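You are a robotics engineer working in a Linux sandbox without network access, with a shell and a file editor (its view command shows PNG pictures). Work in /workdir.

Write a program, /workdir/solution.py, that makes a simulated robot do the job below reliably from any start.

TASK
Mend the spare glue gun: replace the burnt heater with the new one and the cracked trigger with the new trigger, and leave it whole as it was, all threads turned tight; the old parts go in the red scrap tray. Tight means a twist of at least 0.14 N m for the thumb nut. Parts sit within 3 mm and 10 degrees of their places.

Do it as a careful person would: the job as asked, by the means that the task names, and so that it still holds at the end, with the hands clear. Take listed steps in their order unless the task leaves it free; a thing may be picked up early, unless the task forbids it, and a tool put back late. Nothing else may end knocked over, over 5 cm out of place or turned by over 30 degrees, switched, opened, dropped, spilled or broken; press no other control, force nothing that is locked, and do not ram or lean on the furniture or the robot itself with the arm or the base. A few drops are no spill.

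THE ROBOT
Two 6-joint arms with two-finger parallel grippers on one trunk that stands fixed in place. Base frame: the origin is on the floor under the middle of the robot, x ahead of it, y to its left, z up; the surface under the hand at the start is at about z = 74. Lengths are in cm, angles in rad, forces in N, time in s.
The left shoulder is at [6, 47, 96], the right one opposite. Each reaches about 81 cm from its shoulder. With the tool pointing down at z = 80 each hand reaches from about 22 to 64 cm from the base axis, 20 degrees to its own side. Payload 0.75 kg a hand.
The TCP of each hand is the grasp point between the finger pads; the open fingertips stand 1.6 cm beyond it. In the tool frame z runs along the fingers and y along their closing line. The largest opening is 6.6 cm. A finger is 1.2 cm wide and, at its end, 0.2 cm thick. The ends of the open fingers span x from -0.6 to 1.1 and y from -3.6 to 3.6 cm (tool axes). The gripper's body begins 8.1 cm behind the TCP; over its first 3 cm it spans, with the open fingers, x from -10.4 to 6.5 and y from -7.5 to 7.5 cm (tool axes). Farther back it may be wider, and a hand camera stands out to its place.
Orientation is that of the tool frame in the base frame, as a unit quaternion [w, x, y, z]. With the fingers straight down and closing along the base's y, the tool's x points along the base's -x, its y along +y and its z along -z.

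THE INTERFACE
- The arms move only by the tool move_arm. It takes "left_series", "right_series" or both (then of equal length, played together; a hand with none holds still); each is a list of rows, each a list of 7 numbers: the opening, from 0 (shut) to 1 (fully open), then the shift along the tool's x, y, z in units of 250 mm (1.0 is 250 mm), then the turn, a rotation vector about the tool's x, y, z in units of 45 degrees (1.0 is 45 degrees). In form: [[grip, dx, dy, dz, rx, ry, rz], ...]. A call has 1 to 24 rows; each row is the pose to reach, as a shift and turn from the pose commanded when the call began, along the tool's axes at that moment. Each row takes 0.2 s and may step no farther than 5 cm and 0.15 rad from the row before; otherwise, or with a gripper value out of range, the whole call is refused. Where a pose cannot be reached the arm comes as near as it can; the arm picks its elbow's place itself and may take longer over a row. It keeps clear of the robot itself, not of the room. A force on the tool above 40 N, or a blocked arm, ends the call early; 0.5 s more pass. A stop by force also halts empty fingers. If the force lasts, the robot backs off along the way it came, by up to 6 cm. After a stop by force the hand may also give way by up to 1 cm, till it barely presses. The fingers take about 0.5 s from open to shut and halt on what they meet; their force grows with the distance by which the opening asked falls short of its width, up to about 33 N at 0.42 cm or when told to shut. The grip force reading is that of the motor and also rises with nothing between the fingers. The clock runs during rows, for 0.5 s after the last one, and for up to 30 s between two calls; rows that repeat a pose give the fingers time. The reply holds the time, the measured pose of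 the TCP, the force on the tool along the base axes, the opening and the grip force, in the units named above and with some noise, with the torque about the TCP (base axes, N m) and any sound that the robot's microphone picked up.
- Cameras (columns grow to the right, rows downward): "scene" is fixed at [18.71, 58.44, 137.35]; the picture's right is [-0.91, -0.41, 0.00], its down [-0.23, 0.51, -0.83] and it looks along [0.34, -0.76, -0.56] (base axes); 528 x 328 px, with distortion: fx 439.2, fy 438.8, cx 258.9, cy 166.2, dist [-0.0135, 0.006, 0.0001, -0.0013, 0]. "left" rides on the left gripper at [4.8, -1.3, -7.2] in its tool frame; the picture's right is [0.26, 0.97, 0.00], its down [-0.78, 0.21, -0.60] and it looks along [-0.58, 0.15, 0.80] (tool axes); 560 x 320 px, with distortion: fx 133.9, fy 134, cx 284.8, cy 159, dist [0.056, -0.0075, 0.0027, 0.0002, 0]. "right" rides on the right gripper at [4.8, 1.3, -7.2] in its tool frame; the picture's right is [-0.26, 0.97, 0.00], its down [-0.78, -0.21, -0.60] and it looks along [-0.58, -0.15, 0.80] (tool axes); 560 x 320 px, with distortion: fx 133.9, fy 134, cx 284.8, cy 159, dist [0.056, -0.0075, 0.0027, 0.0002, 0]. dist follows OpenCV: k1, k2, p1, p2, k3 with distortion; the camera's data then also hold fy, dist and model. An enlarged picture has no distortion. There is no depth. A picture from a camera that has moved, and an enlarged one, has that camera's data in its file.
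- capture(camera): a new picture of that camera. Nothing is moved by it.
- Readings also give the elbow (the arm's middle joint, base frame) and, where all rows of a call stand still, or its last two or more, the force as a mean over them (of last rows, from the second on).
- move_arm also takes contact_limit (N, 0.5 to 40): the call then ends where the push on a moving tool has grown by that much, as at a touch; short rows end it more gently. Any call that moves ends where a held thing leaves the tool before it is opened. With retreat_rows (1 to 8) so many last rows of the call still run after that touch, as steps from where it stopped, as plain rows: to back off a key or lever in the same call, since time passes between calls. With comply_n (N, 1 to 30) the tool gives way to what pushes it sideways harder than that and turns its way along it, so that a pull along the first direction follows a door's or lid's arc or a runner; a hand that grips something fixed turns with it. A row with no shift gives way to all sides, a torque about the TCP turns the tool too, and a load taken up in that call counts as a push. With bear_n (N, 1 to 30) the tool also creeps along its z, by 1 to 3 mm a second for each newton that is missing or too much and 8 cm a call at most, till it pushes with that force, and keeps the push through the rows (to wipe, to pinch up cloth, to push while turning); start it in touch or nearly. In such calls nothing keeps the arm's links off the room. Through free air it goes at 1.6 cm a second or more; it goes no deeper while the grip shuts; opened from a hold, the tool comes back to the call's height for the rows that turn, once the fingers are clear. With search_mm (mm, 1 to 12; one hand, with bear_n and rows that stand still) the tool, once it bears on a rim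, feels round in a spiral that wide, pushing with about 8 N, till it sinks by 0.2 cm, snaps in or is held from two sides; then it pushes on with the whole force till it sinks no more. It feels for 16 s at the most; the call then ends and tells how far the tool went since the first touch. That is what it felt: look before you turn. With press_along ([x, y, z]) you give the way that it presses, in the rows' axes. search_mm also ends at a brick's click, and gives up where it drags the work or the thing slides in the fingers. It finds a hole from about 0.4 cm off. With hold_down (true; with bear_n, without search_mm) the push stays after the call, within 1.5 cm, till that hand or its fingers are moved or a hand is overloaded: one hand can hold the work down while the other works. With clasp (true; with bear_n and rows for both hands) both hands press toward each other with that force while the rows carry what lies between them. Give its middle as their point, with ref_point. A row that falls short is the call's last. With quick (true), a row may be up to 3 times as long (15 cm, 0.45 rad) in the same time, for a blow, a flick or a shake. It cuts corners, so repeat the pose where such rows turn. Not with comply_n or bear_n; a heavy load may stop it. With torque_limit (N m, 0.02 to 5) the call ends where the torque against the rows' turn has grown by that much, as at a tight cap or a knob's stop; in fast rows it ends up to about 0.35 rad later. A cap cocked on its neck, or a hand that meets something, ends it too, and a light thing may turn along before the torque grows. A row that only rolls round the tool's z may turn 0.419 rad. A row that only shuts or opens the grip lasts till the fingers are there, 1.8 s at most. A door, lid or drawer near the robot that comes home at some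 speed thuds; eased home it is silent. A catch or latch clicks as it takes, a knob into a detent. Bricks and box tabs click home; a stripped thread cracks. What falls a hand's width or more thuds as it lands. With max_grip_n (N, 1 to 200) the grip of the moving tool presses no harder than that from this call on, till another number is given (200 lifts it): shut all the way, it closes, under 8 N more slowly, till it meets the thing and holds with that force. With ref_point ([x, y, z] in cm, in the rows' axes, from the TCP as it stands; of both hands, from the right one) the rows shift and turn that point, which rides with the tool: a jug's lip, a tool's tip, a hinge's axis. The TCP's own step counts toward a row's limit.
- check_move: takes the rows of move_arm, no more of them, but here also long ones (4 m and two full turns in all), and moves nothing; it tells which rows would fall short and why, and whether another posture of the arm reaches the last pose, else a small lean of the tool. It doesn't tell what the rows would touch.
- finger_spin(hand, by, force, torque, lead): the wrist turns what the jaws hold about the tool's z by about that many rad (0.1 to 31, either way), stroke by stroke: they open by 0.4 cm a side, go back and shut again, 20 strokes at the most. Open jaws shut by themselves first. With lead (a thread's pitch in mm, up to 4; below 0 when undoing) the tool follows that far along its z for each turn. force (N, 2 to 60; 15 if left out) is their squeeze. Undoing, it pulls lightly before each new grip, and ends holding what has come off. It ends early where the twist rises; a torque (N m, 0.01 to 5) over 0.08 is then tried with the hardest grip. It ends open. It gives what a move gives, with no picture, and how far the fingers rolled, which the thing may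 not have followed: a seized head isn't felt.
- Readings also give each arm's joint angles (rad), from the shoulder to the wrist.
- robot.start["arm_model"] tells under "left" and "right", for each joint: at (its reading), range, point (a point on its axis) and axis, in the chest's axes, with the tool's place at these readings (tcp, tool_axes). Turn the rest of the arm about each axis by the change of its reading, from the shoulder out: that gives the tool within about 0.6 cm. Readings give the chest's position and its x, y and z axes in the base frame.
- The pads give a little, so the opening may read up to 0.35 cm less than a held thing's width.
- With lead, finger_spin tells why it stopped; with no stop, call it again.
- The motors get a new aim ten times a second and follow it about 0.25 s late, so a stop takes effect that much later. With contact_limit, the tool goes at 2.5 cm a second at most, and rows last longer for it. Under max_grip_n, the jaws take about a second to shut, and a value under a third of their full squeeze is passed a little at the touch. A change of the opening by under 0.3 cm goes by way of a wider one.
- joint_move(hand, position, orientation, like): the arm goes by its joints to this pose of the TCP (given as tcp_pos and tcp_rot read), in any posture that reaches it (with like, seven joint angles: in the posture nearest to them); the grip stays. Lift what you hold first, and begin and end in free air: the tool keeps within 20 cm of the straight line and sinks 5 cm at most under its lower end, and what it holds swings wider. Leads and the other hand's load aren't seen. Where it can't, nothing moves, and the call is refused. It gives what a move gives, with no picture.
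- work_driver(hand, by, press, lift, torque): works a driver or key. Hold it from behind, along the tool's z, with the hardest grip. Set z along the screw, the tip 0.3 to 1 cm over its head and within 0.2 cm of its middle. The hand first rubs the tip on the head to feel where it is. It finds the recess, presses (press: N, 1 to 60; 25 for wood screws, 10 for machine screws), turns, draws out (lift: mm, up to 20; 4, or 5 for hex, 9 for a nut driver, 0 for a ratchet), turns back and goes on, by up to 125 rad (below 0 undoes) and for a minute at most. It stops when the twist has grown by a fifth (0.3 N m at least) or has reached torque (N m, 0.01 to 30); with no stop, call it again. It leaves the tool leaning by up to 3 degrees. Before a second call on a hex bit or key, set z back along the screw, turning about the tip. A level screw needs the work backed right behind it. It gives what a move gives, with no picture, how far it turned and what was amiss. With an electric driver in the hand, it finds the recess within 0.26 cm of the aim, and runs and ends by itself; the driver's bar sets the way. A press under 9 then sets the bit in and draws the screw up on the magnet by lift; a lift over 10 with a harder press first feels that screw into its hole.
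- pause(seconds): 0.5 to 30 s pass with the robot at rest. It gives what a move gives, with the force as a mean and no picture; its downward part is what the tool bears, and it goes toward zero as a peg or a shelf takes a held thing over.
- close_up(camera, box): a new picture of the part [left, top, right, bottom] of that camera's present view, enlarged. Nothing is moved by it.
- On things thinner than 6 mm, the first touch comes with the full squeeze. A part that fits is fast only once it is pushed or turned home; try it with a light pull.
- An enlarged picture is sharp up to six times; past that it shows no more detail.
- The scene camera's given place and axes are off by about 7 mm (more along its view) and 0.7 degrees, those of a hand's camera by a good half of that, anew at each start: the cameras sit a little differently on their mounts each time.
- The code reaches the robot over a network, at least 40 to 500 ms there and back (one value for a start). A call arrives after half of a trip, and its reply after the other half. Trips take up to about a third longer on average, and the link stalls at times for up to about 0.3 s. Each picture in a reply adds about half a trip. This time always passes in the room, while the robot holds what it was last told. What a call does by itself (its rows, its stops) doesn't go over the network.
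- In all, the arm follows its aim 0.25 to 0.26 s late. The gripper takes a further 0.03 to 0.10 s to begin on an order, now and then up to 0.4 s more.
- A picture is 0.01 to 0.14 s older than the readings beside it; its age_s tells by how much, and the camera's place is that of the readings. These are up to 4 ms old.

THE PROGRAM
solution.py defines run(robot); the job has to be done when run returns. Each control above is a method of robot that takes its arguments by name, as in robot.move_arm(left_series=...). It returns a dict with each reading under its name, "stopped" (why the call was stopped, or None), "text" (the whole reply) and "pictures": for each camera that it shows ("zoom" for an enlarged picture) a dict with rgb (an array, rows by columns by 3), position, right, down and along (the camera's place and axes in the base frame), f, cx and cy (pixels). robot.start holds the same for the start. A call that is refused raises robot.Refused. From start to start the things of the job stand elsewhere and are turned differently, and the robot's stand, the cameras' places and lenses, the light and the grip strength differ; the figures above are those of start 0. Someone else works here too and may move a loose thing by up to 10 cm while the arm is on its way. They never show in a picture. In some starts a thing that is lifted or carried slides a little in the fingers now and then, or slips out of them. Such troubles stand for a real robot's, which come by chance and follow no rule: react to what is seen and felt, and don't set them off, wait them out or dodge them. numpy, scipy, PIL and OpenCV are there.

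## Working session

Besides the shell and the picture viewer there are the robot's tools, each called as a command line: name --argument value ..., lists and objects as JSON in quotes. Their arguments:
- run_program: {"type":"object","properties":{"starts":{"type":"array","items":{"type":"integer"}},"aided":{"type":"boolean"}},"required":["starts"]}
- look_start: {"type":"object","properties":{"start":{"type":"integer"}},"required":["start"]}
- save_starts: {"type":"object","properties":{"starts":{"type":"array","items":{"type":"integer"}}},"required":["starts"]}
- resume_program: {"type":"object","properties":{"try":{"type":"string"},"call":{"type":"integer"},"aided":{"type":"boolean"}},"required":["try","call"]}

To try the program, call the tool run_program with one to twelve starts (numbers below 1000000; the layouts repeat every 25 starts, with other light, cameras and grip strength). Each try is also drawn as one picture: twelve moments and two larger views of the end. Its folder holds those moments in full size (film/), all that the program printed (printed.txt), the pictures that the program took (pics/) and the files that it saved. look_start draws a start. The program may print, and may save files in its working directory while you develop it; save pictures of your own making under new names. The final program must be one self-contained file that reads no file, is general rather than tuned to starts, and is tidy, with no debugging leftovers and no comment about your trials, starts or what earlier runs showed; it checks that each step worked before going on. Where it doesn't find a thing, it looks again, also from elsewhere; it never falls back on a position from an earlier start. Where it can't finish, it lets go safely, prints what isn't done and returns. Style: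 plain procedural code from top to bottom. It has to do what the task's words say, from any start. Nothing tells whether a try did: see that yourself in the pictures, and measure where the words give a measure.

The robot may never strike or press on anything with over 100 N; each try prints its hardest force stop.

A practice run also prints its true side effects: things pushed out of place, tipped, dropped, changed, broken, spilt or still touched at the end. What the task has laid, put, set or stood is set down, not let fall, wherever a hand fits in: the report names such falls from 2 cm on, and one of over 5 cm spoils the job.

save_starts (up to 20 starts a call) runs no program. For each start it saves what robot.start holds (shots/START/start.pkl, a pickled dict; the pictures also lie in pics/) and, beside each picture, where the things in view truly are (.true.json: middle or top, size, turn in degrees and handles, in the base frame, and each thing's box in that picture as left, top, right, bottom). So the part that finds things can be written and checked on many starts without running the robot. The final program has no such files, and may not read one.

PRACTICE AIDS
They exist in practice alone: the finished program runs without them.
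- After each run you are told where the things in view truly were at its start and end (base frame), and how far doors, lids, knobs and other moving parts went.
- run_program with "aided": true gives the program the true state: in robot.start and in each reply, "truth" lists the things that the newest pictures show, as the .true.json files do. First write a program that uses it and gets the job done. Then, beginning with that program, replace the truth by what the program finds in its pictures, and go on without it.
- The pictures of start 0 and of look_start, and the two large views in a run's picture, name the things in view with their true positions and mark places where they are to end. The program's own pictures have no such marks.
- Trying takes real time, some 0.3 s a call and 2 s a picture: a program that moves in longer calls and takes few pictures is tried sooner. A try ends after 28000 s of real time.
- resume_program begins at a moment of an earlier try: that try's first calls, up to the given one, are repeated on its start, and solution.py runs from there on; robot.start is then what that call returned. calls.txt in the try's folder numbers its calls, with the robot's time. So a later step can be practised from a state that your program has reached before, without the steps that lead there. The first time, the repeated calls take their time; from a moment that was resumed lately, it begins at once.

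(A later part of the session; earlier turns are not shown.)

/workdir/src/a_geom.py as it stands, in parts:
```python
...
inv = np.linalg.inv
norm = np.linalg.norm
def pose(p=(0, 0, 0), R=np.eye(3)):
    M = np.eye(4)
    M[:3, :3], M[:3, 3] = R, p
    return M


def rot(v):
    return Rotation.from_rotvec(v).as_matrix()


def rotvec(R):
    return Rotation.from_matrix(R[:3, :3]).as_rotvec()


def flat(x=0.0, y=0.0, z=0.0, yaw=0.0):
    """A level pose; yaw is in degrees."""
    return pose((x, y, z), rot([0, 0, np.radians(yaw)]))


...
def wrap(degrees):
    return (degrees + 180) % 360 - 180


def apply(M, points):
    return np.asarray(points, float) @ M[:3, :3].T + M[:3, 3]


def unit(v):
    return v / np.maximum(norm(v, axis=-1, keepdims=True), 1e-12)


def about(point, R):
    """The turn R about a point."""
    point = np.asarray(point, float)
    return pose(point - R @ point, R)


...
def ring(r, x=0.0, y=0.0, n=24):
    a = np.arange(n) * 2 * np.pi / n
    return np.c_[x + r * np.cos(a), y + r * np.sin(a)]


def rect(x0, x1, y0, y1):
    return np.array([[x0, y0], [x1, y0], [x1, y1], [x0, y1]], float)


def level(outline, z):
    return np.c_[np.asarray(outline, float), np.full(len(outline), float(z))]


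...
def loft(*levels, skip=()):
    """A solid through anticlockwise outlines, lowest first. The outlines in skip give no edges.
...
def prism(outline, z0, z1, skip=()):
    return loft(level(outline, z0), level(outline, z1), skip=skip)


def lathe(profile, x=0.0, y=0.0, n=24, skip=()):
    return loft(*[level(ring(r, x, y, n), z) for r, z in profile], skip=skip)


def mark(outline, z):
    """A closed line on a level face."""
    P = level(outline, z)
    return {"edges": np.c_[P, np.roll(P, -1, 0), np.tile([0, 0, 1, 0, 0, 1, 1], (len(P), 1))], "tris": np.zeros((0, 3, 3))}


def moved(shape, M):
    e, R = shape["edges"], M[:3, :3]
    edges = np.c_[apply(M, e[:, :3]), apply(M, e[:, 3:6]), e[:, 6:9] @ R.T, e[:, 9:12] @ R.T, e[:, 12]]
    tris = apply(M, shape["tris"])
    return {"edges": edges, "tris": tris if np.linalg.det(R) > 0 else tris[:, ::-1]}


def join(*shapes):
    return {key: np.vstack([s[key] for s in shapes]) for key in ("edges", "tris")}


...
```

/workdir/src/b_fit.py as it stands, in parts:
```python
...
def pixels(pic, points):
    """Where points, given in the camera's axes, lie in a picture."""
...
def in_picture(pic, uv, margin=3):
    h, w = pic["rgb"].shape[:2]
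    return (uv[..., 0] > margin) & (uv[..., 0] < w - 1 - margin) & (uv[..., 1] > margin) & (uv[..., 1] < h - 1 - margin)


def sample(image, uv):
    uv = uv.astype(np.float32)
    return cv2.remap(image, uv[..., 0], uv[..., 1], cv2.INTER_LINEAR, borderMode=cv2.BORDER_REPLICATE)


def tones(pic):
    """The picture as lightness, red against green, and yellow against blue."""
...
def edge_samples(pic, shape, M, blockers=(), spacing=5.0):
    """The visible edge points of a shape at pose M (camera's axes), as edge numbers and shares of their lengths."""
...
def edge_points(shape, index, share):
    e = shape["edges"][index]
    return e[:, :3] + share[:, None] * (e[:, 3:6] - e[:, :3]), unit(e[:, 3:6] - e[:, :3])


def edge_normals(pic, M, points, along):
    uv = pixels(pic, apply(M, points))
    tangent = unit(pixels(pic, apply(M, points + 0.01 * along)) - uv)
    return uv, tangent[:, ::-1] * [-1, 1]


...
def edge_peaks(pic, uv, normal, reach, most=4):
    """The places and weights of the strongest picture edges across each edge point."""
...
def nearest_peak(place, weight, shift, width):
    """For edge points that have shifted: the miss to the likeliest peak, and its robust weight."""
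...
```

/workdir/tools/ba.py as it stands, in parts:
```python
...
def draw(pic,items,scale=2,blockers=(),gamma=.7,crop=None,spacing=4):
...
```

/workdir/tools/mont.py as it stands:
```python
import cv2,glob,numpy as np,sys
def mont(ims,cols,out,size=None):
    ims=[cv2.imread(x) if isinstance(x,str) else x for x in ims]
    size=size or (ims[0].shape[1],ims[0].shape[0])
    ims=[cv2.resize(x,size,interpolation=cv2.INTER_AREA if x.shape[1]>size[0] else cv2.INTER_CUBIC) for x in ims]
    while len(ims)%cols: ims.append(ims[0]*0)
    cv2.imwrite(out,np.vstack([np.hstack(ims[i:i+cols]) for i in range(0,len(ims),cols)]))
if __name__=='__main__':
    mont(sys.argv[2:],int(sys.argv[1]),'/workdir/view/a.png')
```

```bash
cd /workdir; cat >> src/b_fit.py <<'E'
def nudged(M, x):
    return M @ pose(x[:3], rot(x[3:]))


def slid(pic, M, points, along, span, turn):
    """The level shift and turn of pose M (camera's axes) that lays the edge points best on picture edges."""
    centre = points.mean(0)
    scale = pic["f"] / max(apply(M, centre)[2], 1.0)
    step = max(span / 12, 1.5 / scale)
    smooth = cv2.GaussianBlur(tones(pic), (0, 0), max(0.45 * step * scale, 0.5))
    gx, gy = [cv2.Sobel(smooth, cv2.CV_32F, *d) * (0.3 * max(step * scale, 2.0)) for d in ((1, 0), (0, 1))]
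    grid = np.arange(-int(span / step), int(span / step) + 1) * step
    shifts = np.array([(x, y) for x in grid for y in grid])
    size = np.percentile(norm(points - centre, axis=1), 90)
    count = int(min(np.radians(turn) * size / step, 12))
    best = (-1, np.eye(4))
    for angle in np.arange(-count, count + 1) * np.radians(turn) / max(count, 1):
        turned = about(centre, rot([0, 0, angle]))
        uv, normal = edge_normals(pic, M, apply(turned, points), along @ turned[:3, :3].T)
        dx, dy = [(pixels(pic, apply(M @ pose(d) @ turned, points)) - uv) * 10 for d in ((0.1, 0, 0), (0, 0.1, 0))]
        at = uv + shifts[:, :1, None] * dx + shifts[:, 1:, None] * dy
        normal = normal.astype(np.float32)
        across = norm(sample(gx, at) * normal[:, :1] + sample(gy, at) * normal[:, 1:], axis=2)
        score = (across / (across + 0.08) * in_picture(pic, at)).mean(1) * (1 - 0.08 * (shifts ** 2).sum(1) / span ** 2)
        if score.max() > best[0]:
            best = (score.max(), pose((*shifts[score.argmax()], 0)) @ turned)
    return best[1]


def fit(pics, shape, guess, spread, span=0.0, turn=0.0, others=(), reach=9):
    """The pose of a shape that suits the pictures best, and how well (0 to 1).

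    spread: how far the guess may be off along and about its own axes (cm, degrees).
    span, turn: the range of a first level search. others: (shape, pose) pairs that may hide it."""
    M = guess
    sigma = np.r_[spread[:3], np.radians(spread[3:])]
    views = [inv(pic["pose"]) for pic in pics]
    blockers = [[pic["fingers"]] + [apply(V @ P, s["tris"]) for s, P in others] for pic, V in zip(pics, views)]
    if span:
        points, along = edge_points(shape, *edge_samples(pics[0], shape, views[0] @ M, blockers[0]))
        if len(points) < 12:
            return guess, 0.0
        every = len(points) // 250 + 1
        M = guess = M @ slid(pics[0], views[0] @ M, points[::every], along[::every], span, turn)
    for stage, (reach, width) in enumerate(((reach, 0.4 * reach), (5, 2.0), (3, 1.2), (3, 0.9))):
        if stage in (0, 2):
            seen = [edge_points(shape, *edge_samples(pic, shape, V @ M, b, 4.0)) for pic, V, b in zip(pics, views, blockers)]
            if sum(len(points) for points, _ in seen) < 12:
                return guess, 0.0
        rows = []
        for pic, V, (points, along) in zip(pics, views, seen):
            if len(points):
                uv, normal = edge_normals(pic, V @ M, points, along)
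                slopes = [((pixels(pic, apply(V @ nudged(M, d), points)) - uv) * normal).sum(1) for d in np.eye(6) * 1e-5]
                rows.append((np.array(slopes).T * 1e5, *edge_peaks(pic, uv, normal, reach)))
        J, place, weight = [np.vstack(column) for column in zip(*rows)]
        back = inv(M) @ guess
        back, x = np.r_[back[:3, 3], rotvec(back)], np.zeros(6)
        for k in range(8):
            miss, vote = nearest_peak(place, weight, J @ x, width * (1.6 if k < 3 else 1))
            trust = vote / (4 * width ** 2)
            x += np.linalg.solve(J.T @ (J * trust[:, None]) + np.diag(sigma ** -2), J.T @ (trust * miss) + (back - x) / sigma ** 2)
        M = nudged(M, x)
    return M, float(vote.mean())


E
cat > src/d_arm.py <<'E'
# ---------------------------------------------------------------- arms

JOINTS = [0, 1, 3, 4, 5, 6]
FULL_OPENING = 6.64
DOWN = np.diag([-1.0, 1.0, -1.0])
# Friction: by how much each joint's aim must lead it (rad) to turn it down and up its range.
LEAD = np.array([[-0.002, -0.030, -0.003, -0.002, -0.003, -0.003], [0.002, -0.003, 0.001, 0.002, 0.002, 0.003]])


class Trouble(Exception):
    """A step that could not be done."""


def square(axes):
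    u, _, v = np.linalg.svd(np.array(axes, float).T)
    return u @ v


def new_hand(robot, name):
    """All that is known of one hand. Its poses are in its own readings, which the pictures correct."""
    model, chest = robot.start["arm_model"][name], pose(robot.start["chest position"], square(robot.start["chest axes"]))
    hand = {"robot": robot, "name": name, "side": 1 if name == "left" else -1, "lead": LEAD.copy(), "grip": 1.0,
            "zero": np.array(model["at"])[JOINTS], "range": np.array(model["range"])[JOINTS],
            "axes": unit(np.array(model["axis"])[JOINTS]) @ chest[:3, :3].T, "points": apply(chest, np.array(model["point"])[JOINTS]),
            "home": chest @ pose(model["tcp"], square(model["tool_axes"])), "way": np.ones(6, int)}
    note(hand, robot.start)
    hand["aim"] = hand["at"]
    hand["mount"] = hand["given mount"] = inv(hand["at"]) @ camera_pose(robot.start["pictures"][name])
    return hand


def camera_pose(pic):
    return pose(pic["position"], square([pic["right"], pic["down"], pic["along"]]))


def note(hand, reply):
    name = hand["name"]
    w, x, y, z = reply[name + "_tcp_rot"]
    hand["at"] = pose(reply[name + "_tcp_pos"], Rotation.from_quat([x, y, z, w]).as_matrix())
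    hand["joints"] = np.array(reply[name + "_joint angles"])[JOINTS]
    hand["opening"] = reply[name + "_opening"]
    hand["force"] = np.array(reply.get(name + "_mean force", reply[name + "_contact_force"]))
    return reply


def forward(hand, q):
    """The tool's pose at these joint angles, and its rates of change with them."""
    M, lines = np.eye(4), []
    for axis, point, R in zip(hand["axes"], hand["points"], rot(hand["axes"] * (q - hand["zero"])[:, None])):
        lines.append((M[:3, :3] @ axis, M[:3, :3] @ point + M[:3, 3]))
        M = M @ about(point, R)
    M = M @ hand["home"]
    axes, points = np.array(lines).transpose(1, 0, 2)
    return M, np.c_[np.cross(axes, M[:3, 3] - points), axes].T


def inverse(hand, target, q):
    """The joint angles near q that reach a pose, or None."""
    for _ in range(25):
        M, J = forward(hand, q)
        miss = np.r_[target[:3, 3] - M[:3, 3], rotvec(target[:3, :3] @ M[:3, :3].T)]
        if np.abs(miss).max() < 1e-4:
            return q
        step = np.linalg.lstsq(J, miss, rcond=None)[0]
        q = q + step * min(1.0, 0.6 / np.abs(step).max())
        q[2] = max(q[2], 0.25)
    return None


def posture(hand, target):
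    """The usual joint angles (elbow up, forearm unrolled) for a pose, or None where it is out of reach."""
    shoulder, elbow, wrist = hand["points"][[1, 2, 4]]
    reach = apply(target @ inv(hand["home"]), wrist) - shoulder
    if norm(reach) > norm(elbow - shoulder) + norm(wrist - elbow) - 0.3:
        return None
    swing = np.arctan2(reach[1], reach[0]) - np.arctan2(*(wrist - shoulder)[1::-1])
    q = np.array([hand["zero"][0] + swing * hand["axes"][0, 2], 0.5, 1.2, 0, 1.3, 0])
    M, J = forward(hand, q)
    q[5] = np.arctan2(M[:3, 1] @ target[:3, 0], M[:3, 0] @ target[:3, 0]) * np.sign(J[3:, 5] @ M[:3, 2])
    q = inverse(hand, target, q)
    if q is not None:
        q[5] = np.radians(wrap(np.degrees(q[5])))
    return q


def margin(hand, target):
    """How far (rad) the joints are from the ends of their useful ranges at a pose; below 0 if out of reach."""
    q = posture(hand, target)
    if q is None:
        return -1.0
    low, high = hand["range"].T
    return min((high - q).min() - 0.05, (q - low).min() - 0.05, (q[2] - 0.45) / 2, (q[4] - 0.3) / 2, 1.3 - abs(q[3]))


def between(A, B, share):
    return pose(A[:3, 3] + share * (B[:3, 3] - A[:3, 3]), A[:3, :3] @ rot(share * rotvec(inv(A) @ B)))


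def play(hand, aims, **options):
    """Sends a list of aims, one a row. Returns the last reply."""
    steps, last = [], hand["aim"]
    for aim in aims:
        D = inv(last) @ aim
        count = int(max(norm(D[:3, 3]) / 4.8, norm(rotvec(D)) / 0.145)) + 1
        steps += [between(last, aim, (k + 1) / count) for k in range(count)]
        last = aim
    for first in range(0, len(steps), 24):
        shifts = [inv(hand["aim"]) @ aim for aim in steps[first:first + 24]]
        rows = [[float(v) for v in (hand["grip"], *D[:3, 3] / 25, *rotvec(D) / (np.pi / 4))] for D in shifts]
        reply = note(hand, hand["robot"].move_arm(**{hand["name"] + "_series": rows}, **options))
        hand["aim"] = steps[first:first + 24][-1]
        if reply["stopped"]:
            hand["aim"] = hand["at"]
            break
    return reply


def move(hand, target, step=3.0, **options):
    """Moves the tool in a straight line to a pose, each joint's aim leading it by its friction."""
    start = hand["at"]
    D = inv(start) @ target
    count = int(max(norm(D[:3, 3]) / step, norm(rotvec(D)) / 0.13)) + 1
    path = [inverse(hand, start, hand["joints"])]
    for k in range(count):
        path.append(None if path[-1] is None else inverse(hand, between(start, target, (k + 1) / count), path[-1]))
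    if path[-1] is None:
        raise Trouble("a place is out of the %s hand's reach" % hand["name"])
    aims, lead, way = [], hand["lead"], hand["way"]
    for before, q in zip(path, path[1:]):
        way = np.where(np.abs(q - before) > 0.002 / count, q > before, way).astype(int)
        if not aims and way[1] != hand["way"][1]:
            aims.append(forward(hand, before + lead[way, range(6)])[0])
        aims.append(forward(hand, q + lead[way, range(6)])[0])
    reply = play(hand, aims + aims[-1:], **options)
    hand["way"] = way
    return reply


def reach_pose(hand, target, tolerance=0.08, tries=5, step=3.0):
    """Moves through free air until the readings show the pose, learning the joints' friction."""
    for _ in range(tries):
        reply = move(hand, target, step)
        if reply["stopped"]:
            return False
        wanted, got = inverse(hand, target, hand["joints"]), inverse(hand, hand["at"], hand["joints"])
        if wanted is not None and got is not None:
            learn(hand, wanted - got)
        miss = target[:3, 3] - hand["at"][:3, 3]
        if norm(miss[:2]) < tolerance and abs(miss[2]) < 2.5 * tolerance and norm(rotvec(inv(target) @ hand["at"])) < 0.02 + tolerance / 20:
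            break
    return True


def learn(hand, miss):
    change = np.clip(0.6 * miss, -0.012, 0.012)
    lead = hand["lead"]
    lead[hand["way"], range(6)] += change
    lead[1 - hand["way"], range(6)] += change * [0.8, 0.4, 0.8, 0.8, 0.8, 0.8]


def swing(hand, target):
    """Goes to a pose by the joints, through free air."""
    q = posture(hand, target)
    if q is None:
        raise Trouble("a place is out of the %s hand's reach" % hand["name"])
    way = (q > hand["joints"]).astype(int)
    aim = forward(hand, q + hand["lead"][way, range(6)])[0]
    x, y, z, w = Rotation.from_matrix(aim[:3, :3]).as_quat()
    reply = note(hand, hand["robot"].joint_move(hand=hand["name"], position=[float(v) for v in aim[:3, 3]],
                                                orientation=[float(v) for v in (w, x, y, z)], like=[float(v) for v in np.insert(q, 2, 0)]))
    hand["aim"], hand["way"] = hand["at"] if reply["stopped"] else aim, way
    return reply


def set_opening(hand, width, **options):
    hand["grip"] = float(np.clip(width / FULL_OPENING, 0, 1))
    return play(hand, [hand["aim"]], **options)


def tool_down(yaw, lean=0.0, toward=0.0):
    """The tool's axes, pointing down with the camera on the side opposite to yaw, and leaning in a direction (degrees)."""
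    a = np.radians(toward)
    return rot(np.radians(lean) * np.array([np.sin(a), -np.cos(a), 0])) @ rot([0, 0, np.radians(yaw)]) @ DOWN


def bearing(hand, point):
    d = np.asarray(point)[:2] - hand["points"][1, :2]
    return np.degrees(np.arctan2(d[1], d[0]))


# ---------------------------------------------------------------- hand cameras

def finger_triangles(opening):
    return np.vstack([moved(FINGER_BULK, pose((0, s * opening / 2, 0), np.diag([1, s, 1.0])))["tris"] for s in (1, -1)])


def placed(hand, pic):
    """Adds to a picture of a hand camera where the tool, the camera and the fingers are."""
    hand["at"] = camera_pose(pic) @ inv(hand["given mount"])
    pic["tool"], pic["pose"] = hand["at"], hand["at"] @ hand["mount"]
    pic["fingers"] = apply(inv(hand["mount"]), finger_triangles(hand["opening"]))
    return pic


def wide_view(hand):
    return placed(hand, hand["robot"].capture(camera=hand["name"])["pictures"][hand["name"]])


def close_view(hand, points):
    """An enlarged picture that just holds these points."""
    full = hand["robot"].start["pictures"][hand["name"]]
    height, width = full["rgb"].shape[:2]
    uv = pixels(full, apply(inv(hand["at"] @ hand["mount"]), points))
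    low, high = np.clip(uv.min(0), 0, (width, height)), np.clip(uv.max(0), 0, (width, height))
    half = np.array([width, height]) / 2 * np.clip(((high - low) / (width, height)).max(), 1 / 6, 0.7)
    middle = np.clip((low + high) / 2, half, (width, height) - half)
    box = [int(round(v)) for v in (*(middle - half), *(middle + half))]
    return placed(hand, hand["robot"].close_up(camera=hand["name"], box=box)["pictures"]["zoom"])


def around(point, radius):
    return np.asarray(point) + radius * np.vstack([np.eye(3), -np.eye(3)])


def calibrate(hand):
    """Finds where the camera truly sits, from the open fingers in its picture."""
    pair = join(*[moved(FINGER, pose((0, s * hand["opening"] / 2, 0), np.diag([1, s, 1.0]))) for s in (1, -1)])
    pic = close_view(hand, apply(hand["at"], [(x, y, z) for x in (-1.5, 1.5) for y in (-4.6, 4.6) for z in (0, 2.4)]))
    pic["fingers"] = pic["fingers"][:0]
    tries = [fit([pic], pair, pic["tool"] @ pose((0, 0, z)), (0.6, 0.6, 0.6, 0.3, 0.3, 0.3), span=1.2, reach=16) for z in (-0.3, 0.4, 1.1)]
    tool, score = max(tries, key=lambda t: t[1])
    if score > 0.55:
        hand["mount"] = inv(tool) @ pic["pose"]
    return score > 0.55


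E
cat > src/c_shapes.py <<'E'
# ---------------------------------------------------------------- the things' shapes (cm)

TIP = 1.6
FINGER = loft(level([(-2.5, 0.55), (1.59, 0.55), (1.64, 2.51), (-2.5, 2.51)], -4.0), level(rect(-0.495, 0.495, 0, 0.18), TIP), skip=(0,))
FINGER_BULK = join(loft(level([(-2.6, 0.48), (1.68, 0.48), (1.73, 2.6), (-2.6, 2.6)], -4.0), level(rect(-0.55, 0.55, -0.05, 0.24), TIP + 0.05)),
                   moved(lathe([(0.85, 0.5), (0.85, 2.6)], 2.1, 4.75, n=12), pose(R=rot([-np.pi / 2, 0, 0]))))
OUTLINE = np.array([[-7.97, 4.07], [-5.98, 2.86], [-1.93, 2.85], [-0.956, 1.15], [2.08, 1.13], [3.623, -6.47], [4.44, -7.171], [7.406, -6.781], [7.951, -5.863], [6.094, 2.8], [6.832, 2.828], [7.25, 3.553], [7.243, 6.276], [6.42, 7.06], [-5.95, 7.05], [-7.96, 5.85]])
STUDS = np.array([[.75, 6.15], [5.45, -4.45]])
COVER = join(prism(OUTLINE, 1.45, 2.9, skip=(0,)), mark(rect(-5.801, -0.928, 4.042, 5.903), 2.91))
SHELL = prism(OUTLINE, 0, 1.45, skip=(1,))
NUT = join(lathe([(1.0, 0), (1.0, 1.15)], n=32, skip=(0,)), mark(ring(0.25), 1.15))


E
cat > tools/dev.py <<'E'
"""development harness: loads the sources, counts calls, logs pictures"""
import sys,pickle,glob,json,time,os
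sys.path.insert(0,'/workdir/tools')
exec(open('/workdir/tools/ba.py').read())
for _f in sorted(glob.glob('/workdir/src/[c-y]_*.py')): exec(compile(open(_f).read(),_f,'exec'))
PICS=[]
_placed=placed
def placed(hand,pic):
    pic=_placed(hand,pic); pic['hand']=hand['name']; pic['opening']=hand['opening']; PICS.append(pic); return pic
def dump(state=None):
    pickle.dump([{k:v for k,v in p.items() if k!='tones'} for p in PICS],open('pics.pkl','wb'))
    if state is not None: pickle.dump(strip(state),open('state.pkl','wb'))
def strip(s):
    if isinstance(s,dict): return {k:strip(v) for k,v in s.items() if k not in('robot','tones')}
    if isinstance(s,(list,tuple)): return type(s)(strip(v) for v in s)
    return s
def brief(r):
    return ' | '.join(l for l in r['text'].split('\n') if not l.startswith(('left_','right_','chest')) and 'joints allow' not in l)
def ps(M): return f"{M[:3,3].round(2)} rv{np.degrees(rotvec(M)).round(1)}"
def lastrun(k=-1): return sorted(glob.glob('/workdir/runs/*'),key=lambda d:int(os.path.basename(d).split('_')[0]))[k]
def show(pic,items,scale=1,**kw):
    V=inv(pic['pose']); return draw(pic,[(s,V@M) for s,M in items],scale,[pic['fingers']],**kw)
E
cat > solution.py <<'E'
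exec(open('/workdir/tools/dev.py').read())
def run(robot):
    H={n:new_hand(robot,n) for n in('left','right')}
    L,R=H['left'],H['right']
    try:
        swing(L,pose([30,25,92],tool_down(-45))); print(calibrate(L),ps(L['mount']))
        G=flat(43.25,-.75,75.2,-90)
        GUN=join(COVER,SHELL)
        reach_pose(R,pose([42,-5,90],tool_down(50)),.3); print(calibrate(R),ps(R['mount']))
        p=close_view(R,apply(G,level(OUTLINE,2))); G,sc=fit([p],GUN,G,(1,1,1,3,3,3),1.5,5); print(ps(G),sc)
        for h in (3,1.2):
            t=time.time()
            tgt=G@pose((*STUDS[1],4.05+h+TIP),tool_down(140))
            reach_pose(R,tgt); print('miss',ps(inv(tgt)@R['at']),R['lead']*1000,time.time()-t)
            p=close_view(R,apply(G,level(OUTLINE,2))); G,sc=fit([p],GUN,G,(1,1,1,3,3,3),.4,1); print(ps(G),sc,time.time()-t)
        set_opening(R,3.2)
        tgt=G@pose((*STUDS[1],3.15+TIP),tool_down(140))
        reach_pose(R,tgt,step=.7); print('miss',ps(inv(tgt)@R['at']),R['lead']*1000)
        p=close_view(R,around(tgt[:3,3]-[0,0,1],4)); G,sc=fit([p],GUN,G,(1,1,1,3,3,3),.4,1); print(ps(G),sc,ps(inv(G)@R['at']))
        for i in range(3):
            r=note(R,robot.finger_spin(hand='right',by=-12,lead=-1.0)); print(brief(r),R['opening'],ps(inv(G)@R['at']),R['force'])
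            p=close_view(R,around(tgt[:3,3]-[0,0,1],4))
            if R['opening']<2.2: break
    finally: dump(dict(H=H,G=G))
E
```

```text
(no output)
```

run_program --starts '[0]'

```text
start 0: the program ran to its end; ended at 177 s after 23 calls; force stops 0; side effects: none; picture: runs/009_start0/film.png
truly, at the start (base frame, cm): new heater middle [50.4, -33.0, 76.2], turned -21.0 degrees; new trigger middle [32.3, -2.1, 76.2], turned 169.0 degrees; glue gun cover middle [43.2, -0.7, 77.3], turned -90.0 degrees; thumb nut middle [49.4, -1.5, 78.7], turned -90.0 degrees; thumb nut middle [38.8, -6.2, 78.7], turned -90.0 degrees; burnt heater middle [48.2, 4.4, 76.5], turned -90.0 degrees; cracked trigger middle [43.2, -1.6, 76.4], turned -90.0 degrees; red scrap tray top [43.3, -18.9, 75.6], turned 75.0 degrees; beige project board middle [40.5, 0.0, 75.0], turned -90.0 degrees; glue gun body middle [43.2, -0.8, 77.1], turned -90.0 degrees; red scrap tray middle [43.3, -18.9, 76.4], turned -105.0 degrees; glue gun leaflet middle [70.0, 6.9, 87.3], turned -85.0 degrees
truly, at the end (base frame, cm): new heater middle [50.4, -33.0, 76.2], turned -21.0 degrees; new trigger middle [32.3, -2.1, 76.2], turned 169.0 degrees; glue gun cover middle [43.2, -0.8, 77.3], turned -90.0 degrees; thumb nut middle [49.3, -1.6, 78.7], turned -90.0 degrees; thumb nut middle [38.7, -6.2, 78.9], turned -37.0 degrees; burnt heater middle [48.1, 4.3, 76.5], turned -90.0 degrees; cracked trigger middle [43.1, -1.7, 76.4], turned -90.0 degrees; red scrap tray top [43.3, -18.9, 75.6], turned 75.0 degrees; beige project board middle [40.5, 0.0, 75.0], turned -90.0 degrees; glue gun body middle [43.2, -0.8, 77.1], turned -90.0 degrees; red scrap tray middle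 [43.3, -18.9, 76.4], turned -105.0 degrees; glue gun leaflet middle [70.0, 6.9, 87.3], turned -85.0 degrees
True [ 4.8  -1.64 -7.57] rv[-31.2 -23.7  72.6]
True [ 4.55  1.41 -7.95] rv[-25.8 -33.4 101. ]
[43.25 -0.4  75.33] rv[  0.1   1.3 -91.6] 0.9143486757231922
miss [ 0.03  0.02 -0.06] rv[0.1 0.1 0.1] [[ -3.586 -24.844  -4.083  -1.009  -4.498  -2.885]
 [ -0.329   6.51    5.046   2.294   2.995   1.195]] 4.214183330535889
[43.45 -0.66 75.3 ] rv[ -0.1   1.8 -92. ] 0.8880244875111135 5.633976459503174
miss [ 0.04 -0.03  0.07] rv[-0.   0.2  0.1] [[ -0.895 -28.447   7.873  -1.386 -13.906  -1.292]
 [  2.15    3.815  19.991   1.823  -4.531   2.47 ]] 3.3112902641296387
[43.55 -0.69 75.34] rv[ -0.    1.8 -92.1] 0.8852152728821041 4.541984558105469
miss [0.06 0.01 0.08] rv[-0.1  0.1 -0.1] [[ -1.154 -30.605   3.761  -4.62  -10.132   3.201]
 [  1.826   1.939  15.837  -1.496  -1.073   7.113]]
[43.58 -0.71 75.31] rv[  0.1   2.2 -92.1] 0.8901061360952988 [ 5.47 -4.55  4.67] rv[-169.    61.2   -0.6]
clock: 98.1 | fingers rolled: -10.472 | strokes: 6 5.09 [ 5.72 -4.39  5.49] rv[-111.8 -139.7   -0.5] [-2.16 -2.68 -0.31]
clock: 177.3 | fingers rolled: -3.351 | strokes: 4 | stopped: the grip shut on nothing 0.01 [ 5.48 -4.75  6.04] rv[-138.   114.7    2.5] [0.96 1.04 0.2 ]
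```

```bash
cd /workdir; cat runs/009_start0/calls.txt | tr '\n' ';'; python3 -c "
exec(open('/workdir/tools/dev.py').read())
P=pickle.load(open(lastrun()+'/pics.pkl','rb'))
mont([show(p,[]) for p in P[-5:]],3,'view/a.png')
"
```

```text
1 1.9 s joint_move;2 2.0 s close_up;3 4.7 s move_arm;4 4.7 s close_up;5 5.1 s close_up;6 7.1 s move_arm;7 8.3 s move_arm;8 9.3 s move_arm;9 10.4 s move_arm;10 10.5 s close_up;11 11.7 s move_arm;12 12.9 s move_arm;13 13.9 s move_arm;14 13.9 s close_up;15 15.0 s move_arm;16 16.5 s move_arm;17 17.7 s move_arm;18 18.6 s move_arm;19 18.7 s close_up;20 98.1 s finger_spin;21 98.2 s close_up;22 177.3 s finger_spin;23 177.3 s close_up;
```

View /workdir/view/a.png

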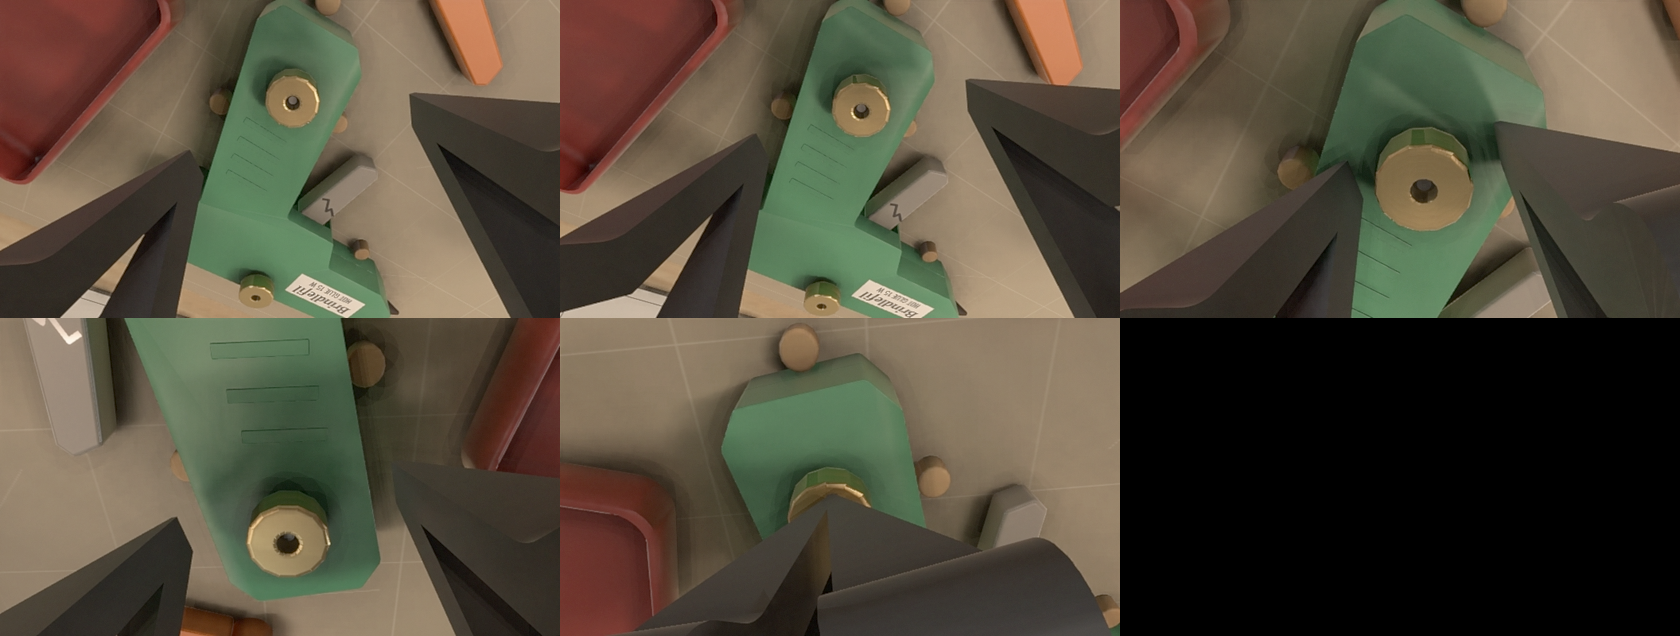

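```bash
cd /workdir; python3 - <<'E'
import re
s=open('src/d_arm.py').read()
s=s.replace('''    hand["mount"] = hand["given mount"] = inv(hand["at"]) @ camera_pose(robot.start["pictures"][name])
''','''    hand["lens"] = robot.start["pictures"][name]
    hand["mount"] = hand["given mount"] = inv(hand["at"]) @ camera_pose(hand["lens"])
''').replace('''    full = hand["robot"].start["pictures"][hand["name"]]
    height, width = full["rgb"].shape[:2]
    uv = pixels(full,''','''    height, width = hand["lens"]["rgb"].shape[:2]
    uv = pixels(hand["lens"],''')
s=s.replace('''        count = int(max(norm(D[:3, 3]) / 4.8, norm(rotvec(D)) / 0.145)) + 1
''','''        only_rolls = norm(D[:3, 3]) + norm(D[:2, 2]) < 1e-6
        count = int(max(norm(D[:3, 3]) / 4.8, norm(rotvec(D)) / (0.41 if only_rolls else 0.145))) + 1
''')
open('src/d_arm.py','w').write(s)
E
cat >> tools/dev.py <<'E'
class Proxy:
    def __init__(s,robot,base=0,loud=False): s._r=robot; s.n=base; s.start=robot.start; s.Refused=robot.Refused; s.loud=loud; s.clock=0; s.last=None
    def __getattr__(s,k):
        f=getattr(s._r,k)
        def g(**kw):
            s.n+=1
            r=f(**kw); s.clock=r.get('clock',s.clock); s.last=r
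            if 'clock' in r:
                b=brief(r)
                if '|' in b or r['stopped']: print(f'   [{s.n}]',k,b,'STOP:' if r['stopped'] else '',r['stopped'] or '')
            return r
        return g
def ckpt(robot,name,state):
    pickle.dump(strip(state),open(f'ck_{name}.pkl','wb')); print(f'## checkpoint {name} at call {robot.n}, t={robot.clock}')
def restore(robot,run,name):
    st=pickle.load(open(glob.glob(f'/workdir/runs/{run}*/ck_{name}.pkl')[0],'rb'))
    for h in st['H'].values(): h['robot']=robot
    return st
E
cat > solution.py <<'E'
exec(open('/workdir/tools/dev.py').read())
def run(robot):
    robot=Proxy(robot)
    H={n:new_hand(robot,n) for n in('left','right')}
    L,R=H['left'],H['right']
    try:
        swing(L,pose([30,25,92],tool_down(-45))); print(calibrate(L),ps(L['mount']))
        G=flat(43.25,-.75,75.2,-90)
        GUN=join(COVER,SHELL)
        reach_pose(R,pose([42,-5,90],tool_down(50)),.3); print(calibrate(R),ps(R['mount']))
        p=close_view(R,apply(G,level(OUTLINE,2))); G,sc=fit([p],GUN,G,(1,1,1,3,3,3),1.5,5); print(ps(G),sc)
        zn=2.9; y0=140-150
        tgt=G@pose((*STUDS[1],zn+2.5+TIP),tool_down(y0)); reach_pose(R,tgt,.15)
        p=close_view(R,apply(G,level(OUTLINE,2))); G,sc=fit([p],GUN,G,(1,1,1,3,3,3),.4,1); print(ps(G),sc)
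        set_opening(R,3.2)
        for i in range(11):
            t=time.time()
            tgt=G@pose((*STUDS[1],zn+.3+TIP),tool_down(y0))
            reach_pose(R,tgt,.1,step=.7)
            p=close_view(R,around(apply(G,(*STUDS[1],zn)),4.5)); G,sc=fit([p],GUN,G,(.3,.3,.3,.5,.5,.5),.3,0,others=[(NUT,G@pose((*STUDS[1],zn)))])
            N,sn=fit([p],NUT,G@pose((*STUDS[1],zn)),(.02,.02,.3,.1,.1,.1),reach=14)
            N=inv(G)@N; zn=N[2,3]
            print(i,'gun',ps(G),round(sc,2),'nut',N[:3,3],round(sn,2),'tool',(inv(G)@R['at'])[:3,3]-[*STUDS[1],TIP])
            ckpt(robot,f's{i}',dict(H=H,G=G,zn=zn))
            r=set_opening(R,0,max_grip_n=20); o=R['opening']
            r=play(R,[R['aim']@flat(yaw=-k*50) for k in range(1,7)]); print('   open',o,R['opening'],r['right_gripper_force'],r['right_moment'],R['force'],R['joints'][5],(inv(G)@R['at'])[:3,3]-[*STUDS[1],TIP])
            p=close_view(R,around(apply(G,(*STUDS[1],zn)),4.5))
            ckpt(robot,f'e{i}',dict(H=H,G=G,zn=zn))
            set_opening(R,3.2)
            r=play(R,[R['aim']@flat(yaw=k*50) for k in range(1,7)]); print('   real',time.time()-t)
    finally: dump()
E
```

```text
(no output)
```

run_program --starts '[0]'

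```text
start 0: the program ran to its end; ended at 162 s after 100 calls; force stops 0; side effects: none; picture: runs/010_start0/film.png
truly, at the start (base frame, cm): new heater middle [50.4, -33.0, 76.2], turned -21.0 degrees; new trigger middle [32.3, -2.1, 76.2], turned 169.0 degrees; glue gun cover middle [43.2, -0.7, 77.3], turned -90.0 degrees; thumb nut middle [49.4, -1.5, 78.7], turned -90.0 degrees; thumb nut middle [38.8, -6.2, 78.7], turned -90.0 degrees; burnt heater middle [48.2, 4.4, 76.5], turned -90.0 degrees; cracked trigger middle [43.2, -1.6, 76.4], turned -90.0 degrees; red scrap tray top [43.3, -18.9, 75.6], turned 75.0 degrees; beige project board middle [40.5, 0.0, 75.0], turned -90.0 degrees; glue gun body middle [43.2, -0.8, 77.1], turned -90.0 degrees; red scrap tray middle [43.3, -18.9, 76.4], turned -105.0 degrees; glue gun leaflet middle [70.0, 6.9, 87.3], turned -85.0 degrees
truly, at the end (base frame, cm): new heater middle [50.2, -33.1, 76.2], turned -21.0 degrees; new trigger middle [32.2, -2.2, 76.2], turned 169.0 degrees; glue gun cover middle [43.0, -1.0, 77.3], turned -90.0 degrees; thumb nut middle [49.2, -1.7, 78.7], turned -90.0 degrees; thumb nut middle [38.6, -6.5, 79.2], turned 177.0 degrees; burnt heater middle [48.0, 4.1, 76.5], turned -90.0 degrees; cracked trigger middle [43.0, -1.9, 76.4], turned -89.0 degrees; red scrap tray top [43.1, -19.0, 75.6], turned 75.0 degrees; glue gun body middle [43.0, -1.0, 77.1], turned -90.0 degrees; beige project board middle [40.3, -0.2, 75.0], turned -90.0 degrees; red scrap tray middle [43.1, -19.0, 76.4], turned -105.0 degrees; glue gun leaflet middle [70.0, 6.9, 87.3], turned -85.0 degrees
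n 1.88 1.88 18.0 [0.1, -0.02, 0.0] [-1.1  0.5 -0.8] -2.581 [-0.288 -0.105  3.696]
## checkpoint e3 at call 39, t=60.8
   real 22.57144546508789
4 gun [43.38 -1.23 75.31] rv[ -0.    1.9 -91.7] 0.89 nut [ 5.454 -4.462  3.193] 0.81 tool [-0.045  0.116  3.549]
## checkpoint s4 at call 43, t=67.4
   open 1.88 1.79 19.2 [-0.07, 0.13, -0.03] [ 0.6  3.5 10.1] -2.594 [-0.205 -0.258  3.565]
## checkpoint e4 at call 46, t=73.2
   real 22.84133768081665
5 gun [43.29 -1.32 75.31] rv[  0.1   1.9 -92.1] 0.89 nut [ 5.453 -4.458  3.254] 0.85 tool [-0.095  0.216  3.47 ]
## checkpoint s5 at call 52, t=81.8
   open 1.87 1.87 19.2 [0.03, -0.04, -0.02] [-2.   0.   6.9] -2.594 [-0.349 -0.123  3.531]
## checkpoint e5 at call 55, t=87.2
   real 21.325270414352417
6 gun [43.45 -1.23 75.31] rv[  0.    1.8 -92.2] 0.9 nut [ 5.451 -4.456  3.327] 0.81 tool [ 0.157 -0.008  3.442]
## checkpoint s6 at call 60, t=94.5
   open 1.9 1.8 19.1 [0.11, 0.02, -0.04] [ 1.6  3.1 -2. ] -2.587 [-0.17  -0.248  3.871]
## checkpoint e6 at call 63, t=100.2
   real 20.649574756622314
7 gun [43.36 -1.28 75.32] rv[ -0.    1.9 -91.5] 0.9 nut [ 5.45  -4.464  3.399] 0.81 tool [-0.097  0.019  3.669]
## checkpoint s7 at call 67, t=106.6
   open 1.91 1.91 19.2 [0.01, 0.04, -0.04] [-3.4 -1.5  2.3] -2.581 [-0.4   -0.184  3.653]
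## checkpoint e7 at call 70, t=112.4
   real 17.969773530960083
8 gun [43.44 -1.24 75.33] rv[  0.1   1.8 -92.1] 0.89 nut [ 5.454 -4.436  3.369] 0.81 tool [0.086 0.145 3.751]
## checkpoint s8 at call 76, t=120.7
   [78] move_arm clock: 126.5 | stopped in row 18 (right hand): the held thing left the tool; the commanded pose is now the measured one STOP: stopped in row 18 (right hand): the held thing left the tool; the commanded pose is now the measured one
   open 1.77 0.0 25.5 [0.06, -0.07, 0.04] [-0.5 -1.8  0.1] -2.555 [-0.868 -1.941  4.061]
## checkpoint e8 at call 79, t=126.5
   real 24.79872703552246
9 gun [43.2  -1.42 75.3 ] rv[  0.    1.9 -91.5] 0.89 nut [ 5.454 -4.458  3.413] 0.85 tool [-0.023  0.241  3.353]
## checkpoint s9 at call 87, t=138.3
   open 1.9 1.79 19.0 [-0.02, -0.04, -0.04] [-1.5 -0.1  6.3] -2.585 [-0.26  -0.32   3.295]
## checkpoint e9 at call 90, t=143.8
   real 27.70413851737976
10 gun [43.26 -1.4  75.33] rv[  0.1   1.8 -92. ] 0.91 nut [ 5.459 -4.428  3.383] 0.8 tool [0.084 0.114 3.788]
## checkpoint s10 at call 95, t=151.4
   open 1.9 1.81 19.2 [0.1, -0.1, 0.04] [0.9 3.6 0.3] -2.602 [-0.115 -0.307  3.953]
## checkpoint e10 at call 98, t=157.1
   real 20.614756107330322
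```

```bash
cd /workdir; grep -v '^##' runs/010*/printed.txt | cut -c1-200 | head -24; python3 -c "
exec(open('/workdir/tools/dev.py').read())
P=pickle.load(open(lastrun()+'/pics.pkl','rb'))
mont([show(p,[])[60:260,140:420] for p in P[4::2]+P[5:6]],6,'view/a.png')
"
```

```text
True [ 4.8  -1.64 -7.57] rv[-31.2 -23.7  72.6]
True [ 4.55  1.41 -7.95] rv[-25.8 -33.4 101. ]
[43.25 -0.4  75.34] rv[  0.1   1.3 -91.6] 0.9141789514553703
[43.3  -1.18 75.38] rv[  0.4   1.6 -91.9] 0.8724075889134725
0 gun [43.36 -1.25 75.32] rv[  0.2   1.8 -92.1] 0.88 nut [ 5.454 -4.453  2.92 ] 0.84 tool [-0.271  0.081  3.433]
   open 1.88 1.85 18.4 [0.06, 0.14, -0.05] [ 2.4  2.7 -0.2] -2.587 [-0.273 -0.039  3.51 ]
   real 26.999982833862305
1 gun [43.42 -1.25 75.31] rv[  0.    1.9 -91.8] 0.89 nut [ 5.455 -4.462  2.99 ] 0.85 tool [-0.09   0.004  3.262]
   open 1.87 1.9 18.9 [-0.04, -0.02, -0.03] [-1.2 -1.4  6.2] -2.583 [-0.286 -0.287  3.297]
   real 27.817150592803955
2 gun [43.45 -1.23 75.34] rv[  0.1   1.9 -92.1] 0.89 nut [ 5.453 -4.459  3.061] 0.81 tool [0.043 0.202 3.185]
   open 1.78 1.78 19.4 [0.1, -0.05, -0.02] [-2.1 -1.9  4.1] -2.597 [-0.225 -0.235  3.269]
   real 28.665522813796997
3 gun [43.4  -1.24 75.32] rv[ -0.1   1.9 -91.8] 0.87 nut [ 5.453 -4.465  3.128] 0.84 tool [-0.13   0.132  3.347]
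   open 1.88 1.88 18.0 [0.1, -0.02, 0.0] [-1.1  0.5 -0.8] -2.581 [-0.288 -0.105  3.696]
   real 22.57144546508789
4 gun [43.38 -1.23 75.31] rv[ -0.    1.9 -91.7] 0.89 nut [ 5.454 -4.462  3.193] 0.81 tool [-0.045  0.116  3.549]
   open 1.88 1.79 19.2 [-0.07, 0.13, -0.03] [ 0.6  3.5 10.1] -2.594 [-0.205 -0.258  3.565]
   real 22.84133768081665
5 gun [43.29 -1.32 75.31] rv[  0.1   1.9 -92.1] 0.89 nut [ 5.453 -4.458  3.254] 0.85 tool [-0.095  0.216  3.47 ]
   open 1.87 1.87 19.2 [0.03, -0.04, -0.02] [-2.   0.   6.9] -2.594 [-0.349 -0.123  3.531]
   real 21.325270414352417
6 gun [43.45 -1.23 75.31] rv[  0.    1.8 -92.2] 0.9 nut [ 5.451 -4.456  3.327] 0.81 tool [ 0.157 -0.008  3.442]
   open 1.9 1.8 19.1 [0.11, 0.02, -0.04] [ 1.6  3.1 -2. ] -2.587 [-0.17  -0.248  3.871]
```

View /workdir/view/a.png

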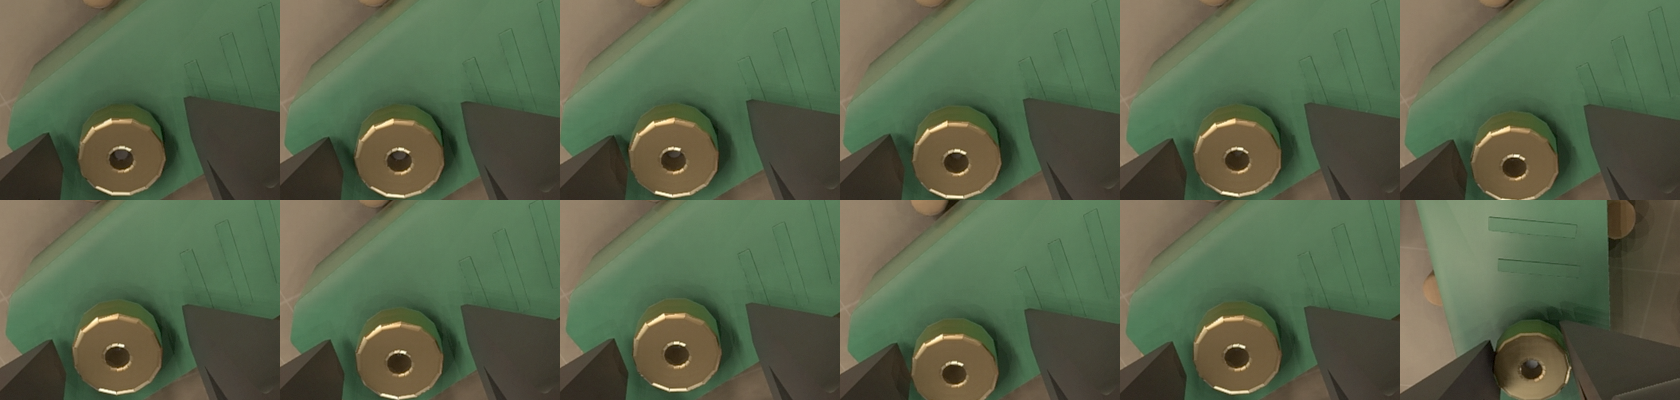

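```bash
cd /workdir; cat > solution.py <<'E'
exec(open('/workdir/tools/dev.py').read())
def run(robot):
    robot=Proxy(robot)
    H={n:new_hand(robot,n) for n in('left','right')}
    L,R=H['left'],H['right']; D=[]
    GUN=join(COVER,SHELL,*[moved(NUT,pose((*s,2.92))) for s in STUDS])
    b=[t for t in robot.start['truth'] if t['name']=='glue gun body'][0]
    G0=flat(*b['centre'][:2],75.2,b['yaw'])
    for h,o in((L,R),(R,L)):
        swing(o,pose([25,25*o['side'],100],tool_down(0)))
        swing(h,pose([33,12*h['side'],90],tool_down(-45*h['side']))); print(calibrate(h),ps(h['mount']),ps(h['given mount']))
        G=G0; c=G0[:3,3]; az=bearing(h,c); rad=np.array([np.cos(np.radians(az)),np.sin(np.radians(az)),0]); tan=np.cross([0,0,1],rad)
        d=norm((c-h['points'][1])[:2])
        for k,(dr,dt,z,yaw,lean) in enumerate([(0,0,14,0,0),(0,0,14,70,0),(0,0,14,140,0),(0,0,14,70,0),(0,0,14,0,0),(0,0,14,-70,0),(0,0,14,-140,0),(0,0,9,0,0),(4,0,9,0,20),(4,0,9,50,20),(0,4,12,0,-10),(-3,-4,18,0,0),(0,0,14,0,0)]):
            p=c+rad*(min(0,57-d)+dr)+tan*dt+[0,0,z]
            tgt=pose(p,tool_down(az+yaw,lean,az))
            if margin(h,tgt)<0: print('skip',k); continue
            reach_pose(h,tgt,.3,1)
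            pic=close_view(h,apply(G,level(OUTLINE,2))); G,sc=fit([pic],GUN,G,(1,1,1,3,3,3),2.0,6); G,sc=fit([pic],GUN,G,(1,1,1,3,3,3),.4,1)
            print(k,ps(G),round(sc,2)); D.append((h['name'],pic['tool'],inv(pic['pose'])@G,h['joints'],h['way'].copy(),sc))
    pickle.dump((D,strip(H)),open('d.pkl','wb'))
E
cat > /tmp/t.py <<'E'
exec(open('/workdir/tools/dev.py').read())
from scipy.optimize import least_squares
for d in sorted(glob.glob('/workdir/runs/*/d.pkl')):
  D,H=pickle.load(open(d,'rb'))
  for n in('left','right'):
    h=H[n]; A=[a for a in D if a[0]==n and a[5]>.7]
    G0=A[0][1]@h['mount']@A[0][2]; Q=[inverse(h,a[1],a[3]) for a in A]
    def res(x,mode):
        X=dT(x[:6])@h['given mount']; G=G0@dT(x[6:12]); out=[]
        for a,q in zip(A,Q):
            dq=np.r_[0,x[12:16],0] if mode else 0
            T=forward(h,q+dq)[0]; E=inv(T@X@a[2]@inv(G)@T)@T@inv(T)@T
            E=inv(T)@(T@X@a[2]@inv(G))@T
            out.append(np.r_[E[:3,3],10*rotvec(E)])
        return np.r_[np.ravel(out),x[12:]*.5,x[:3]*.03]
    for mode in(0,1):
        s=least_squares(res,np.zeros(16),args=(mode,)); r=s.fun[:6*len(A)].reshape(-1,6)
        X=dT(s.x[:6])@h['given mount']
        print(d[14:25],n,mode,'rms',r.std(0).round(2),'cam off',s.x[:3].round(2),np.degrees(s.x[3:6]).round(1),'tips',(X@inv(h['mount'])@[0,0,TIP,1])[:3].round(2),np.degrees(rotvec(X@inv(h['mount']))).round(1),'dq',np.degrees(s.x[12:]).round(1))
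E
```

```text
(no output)
```

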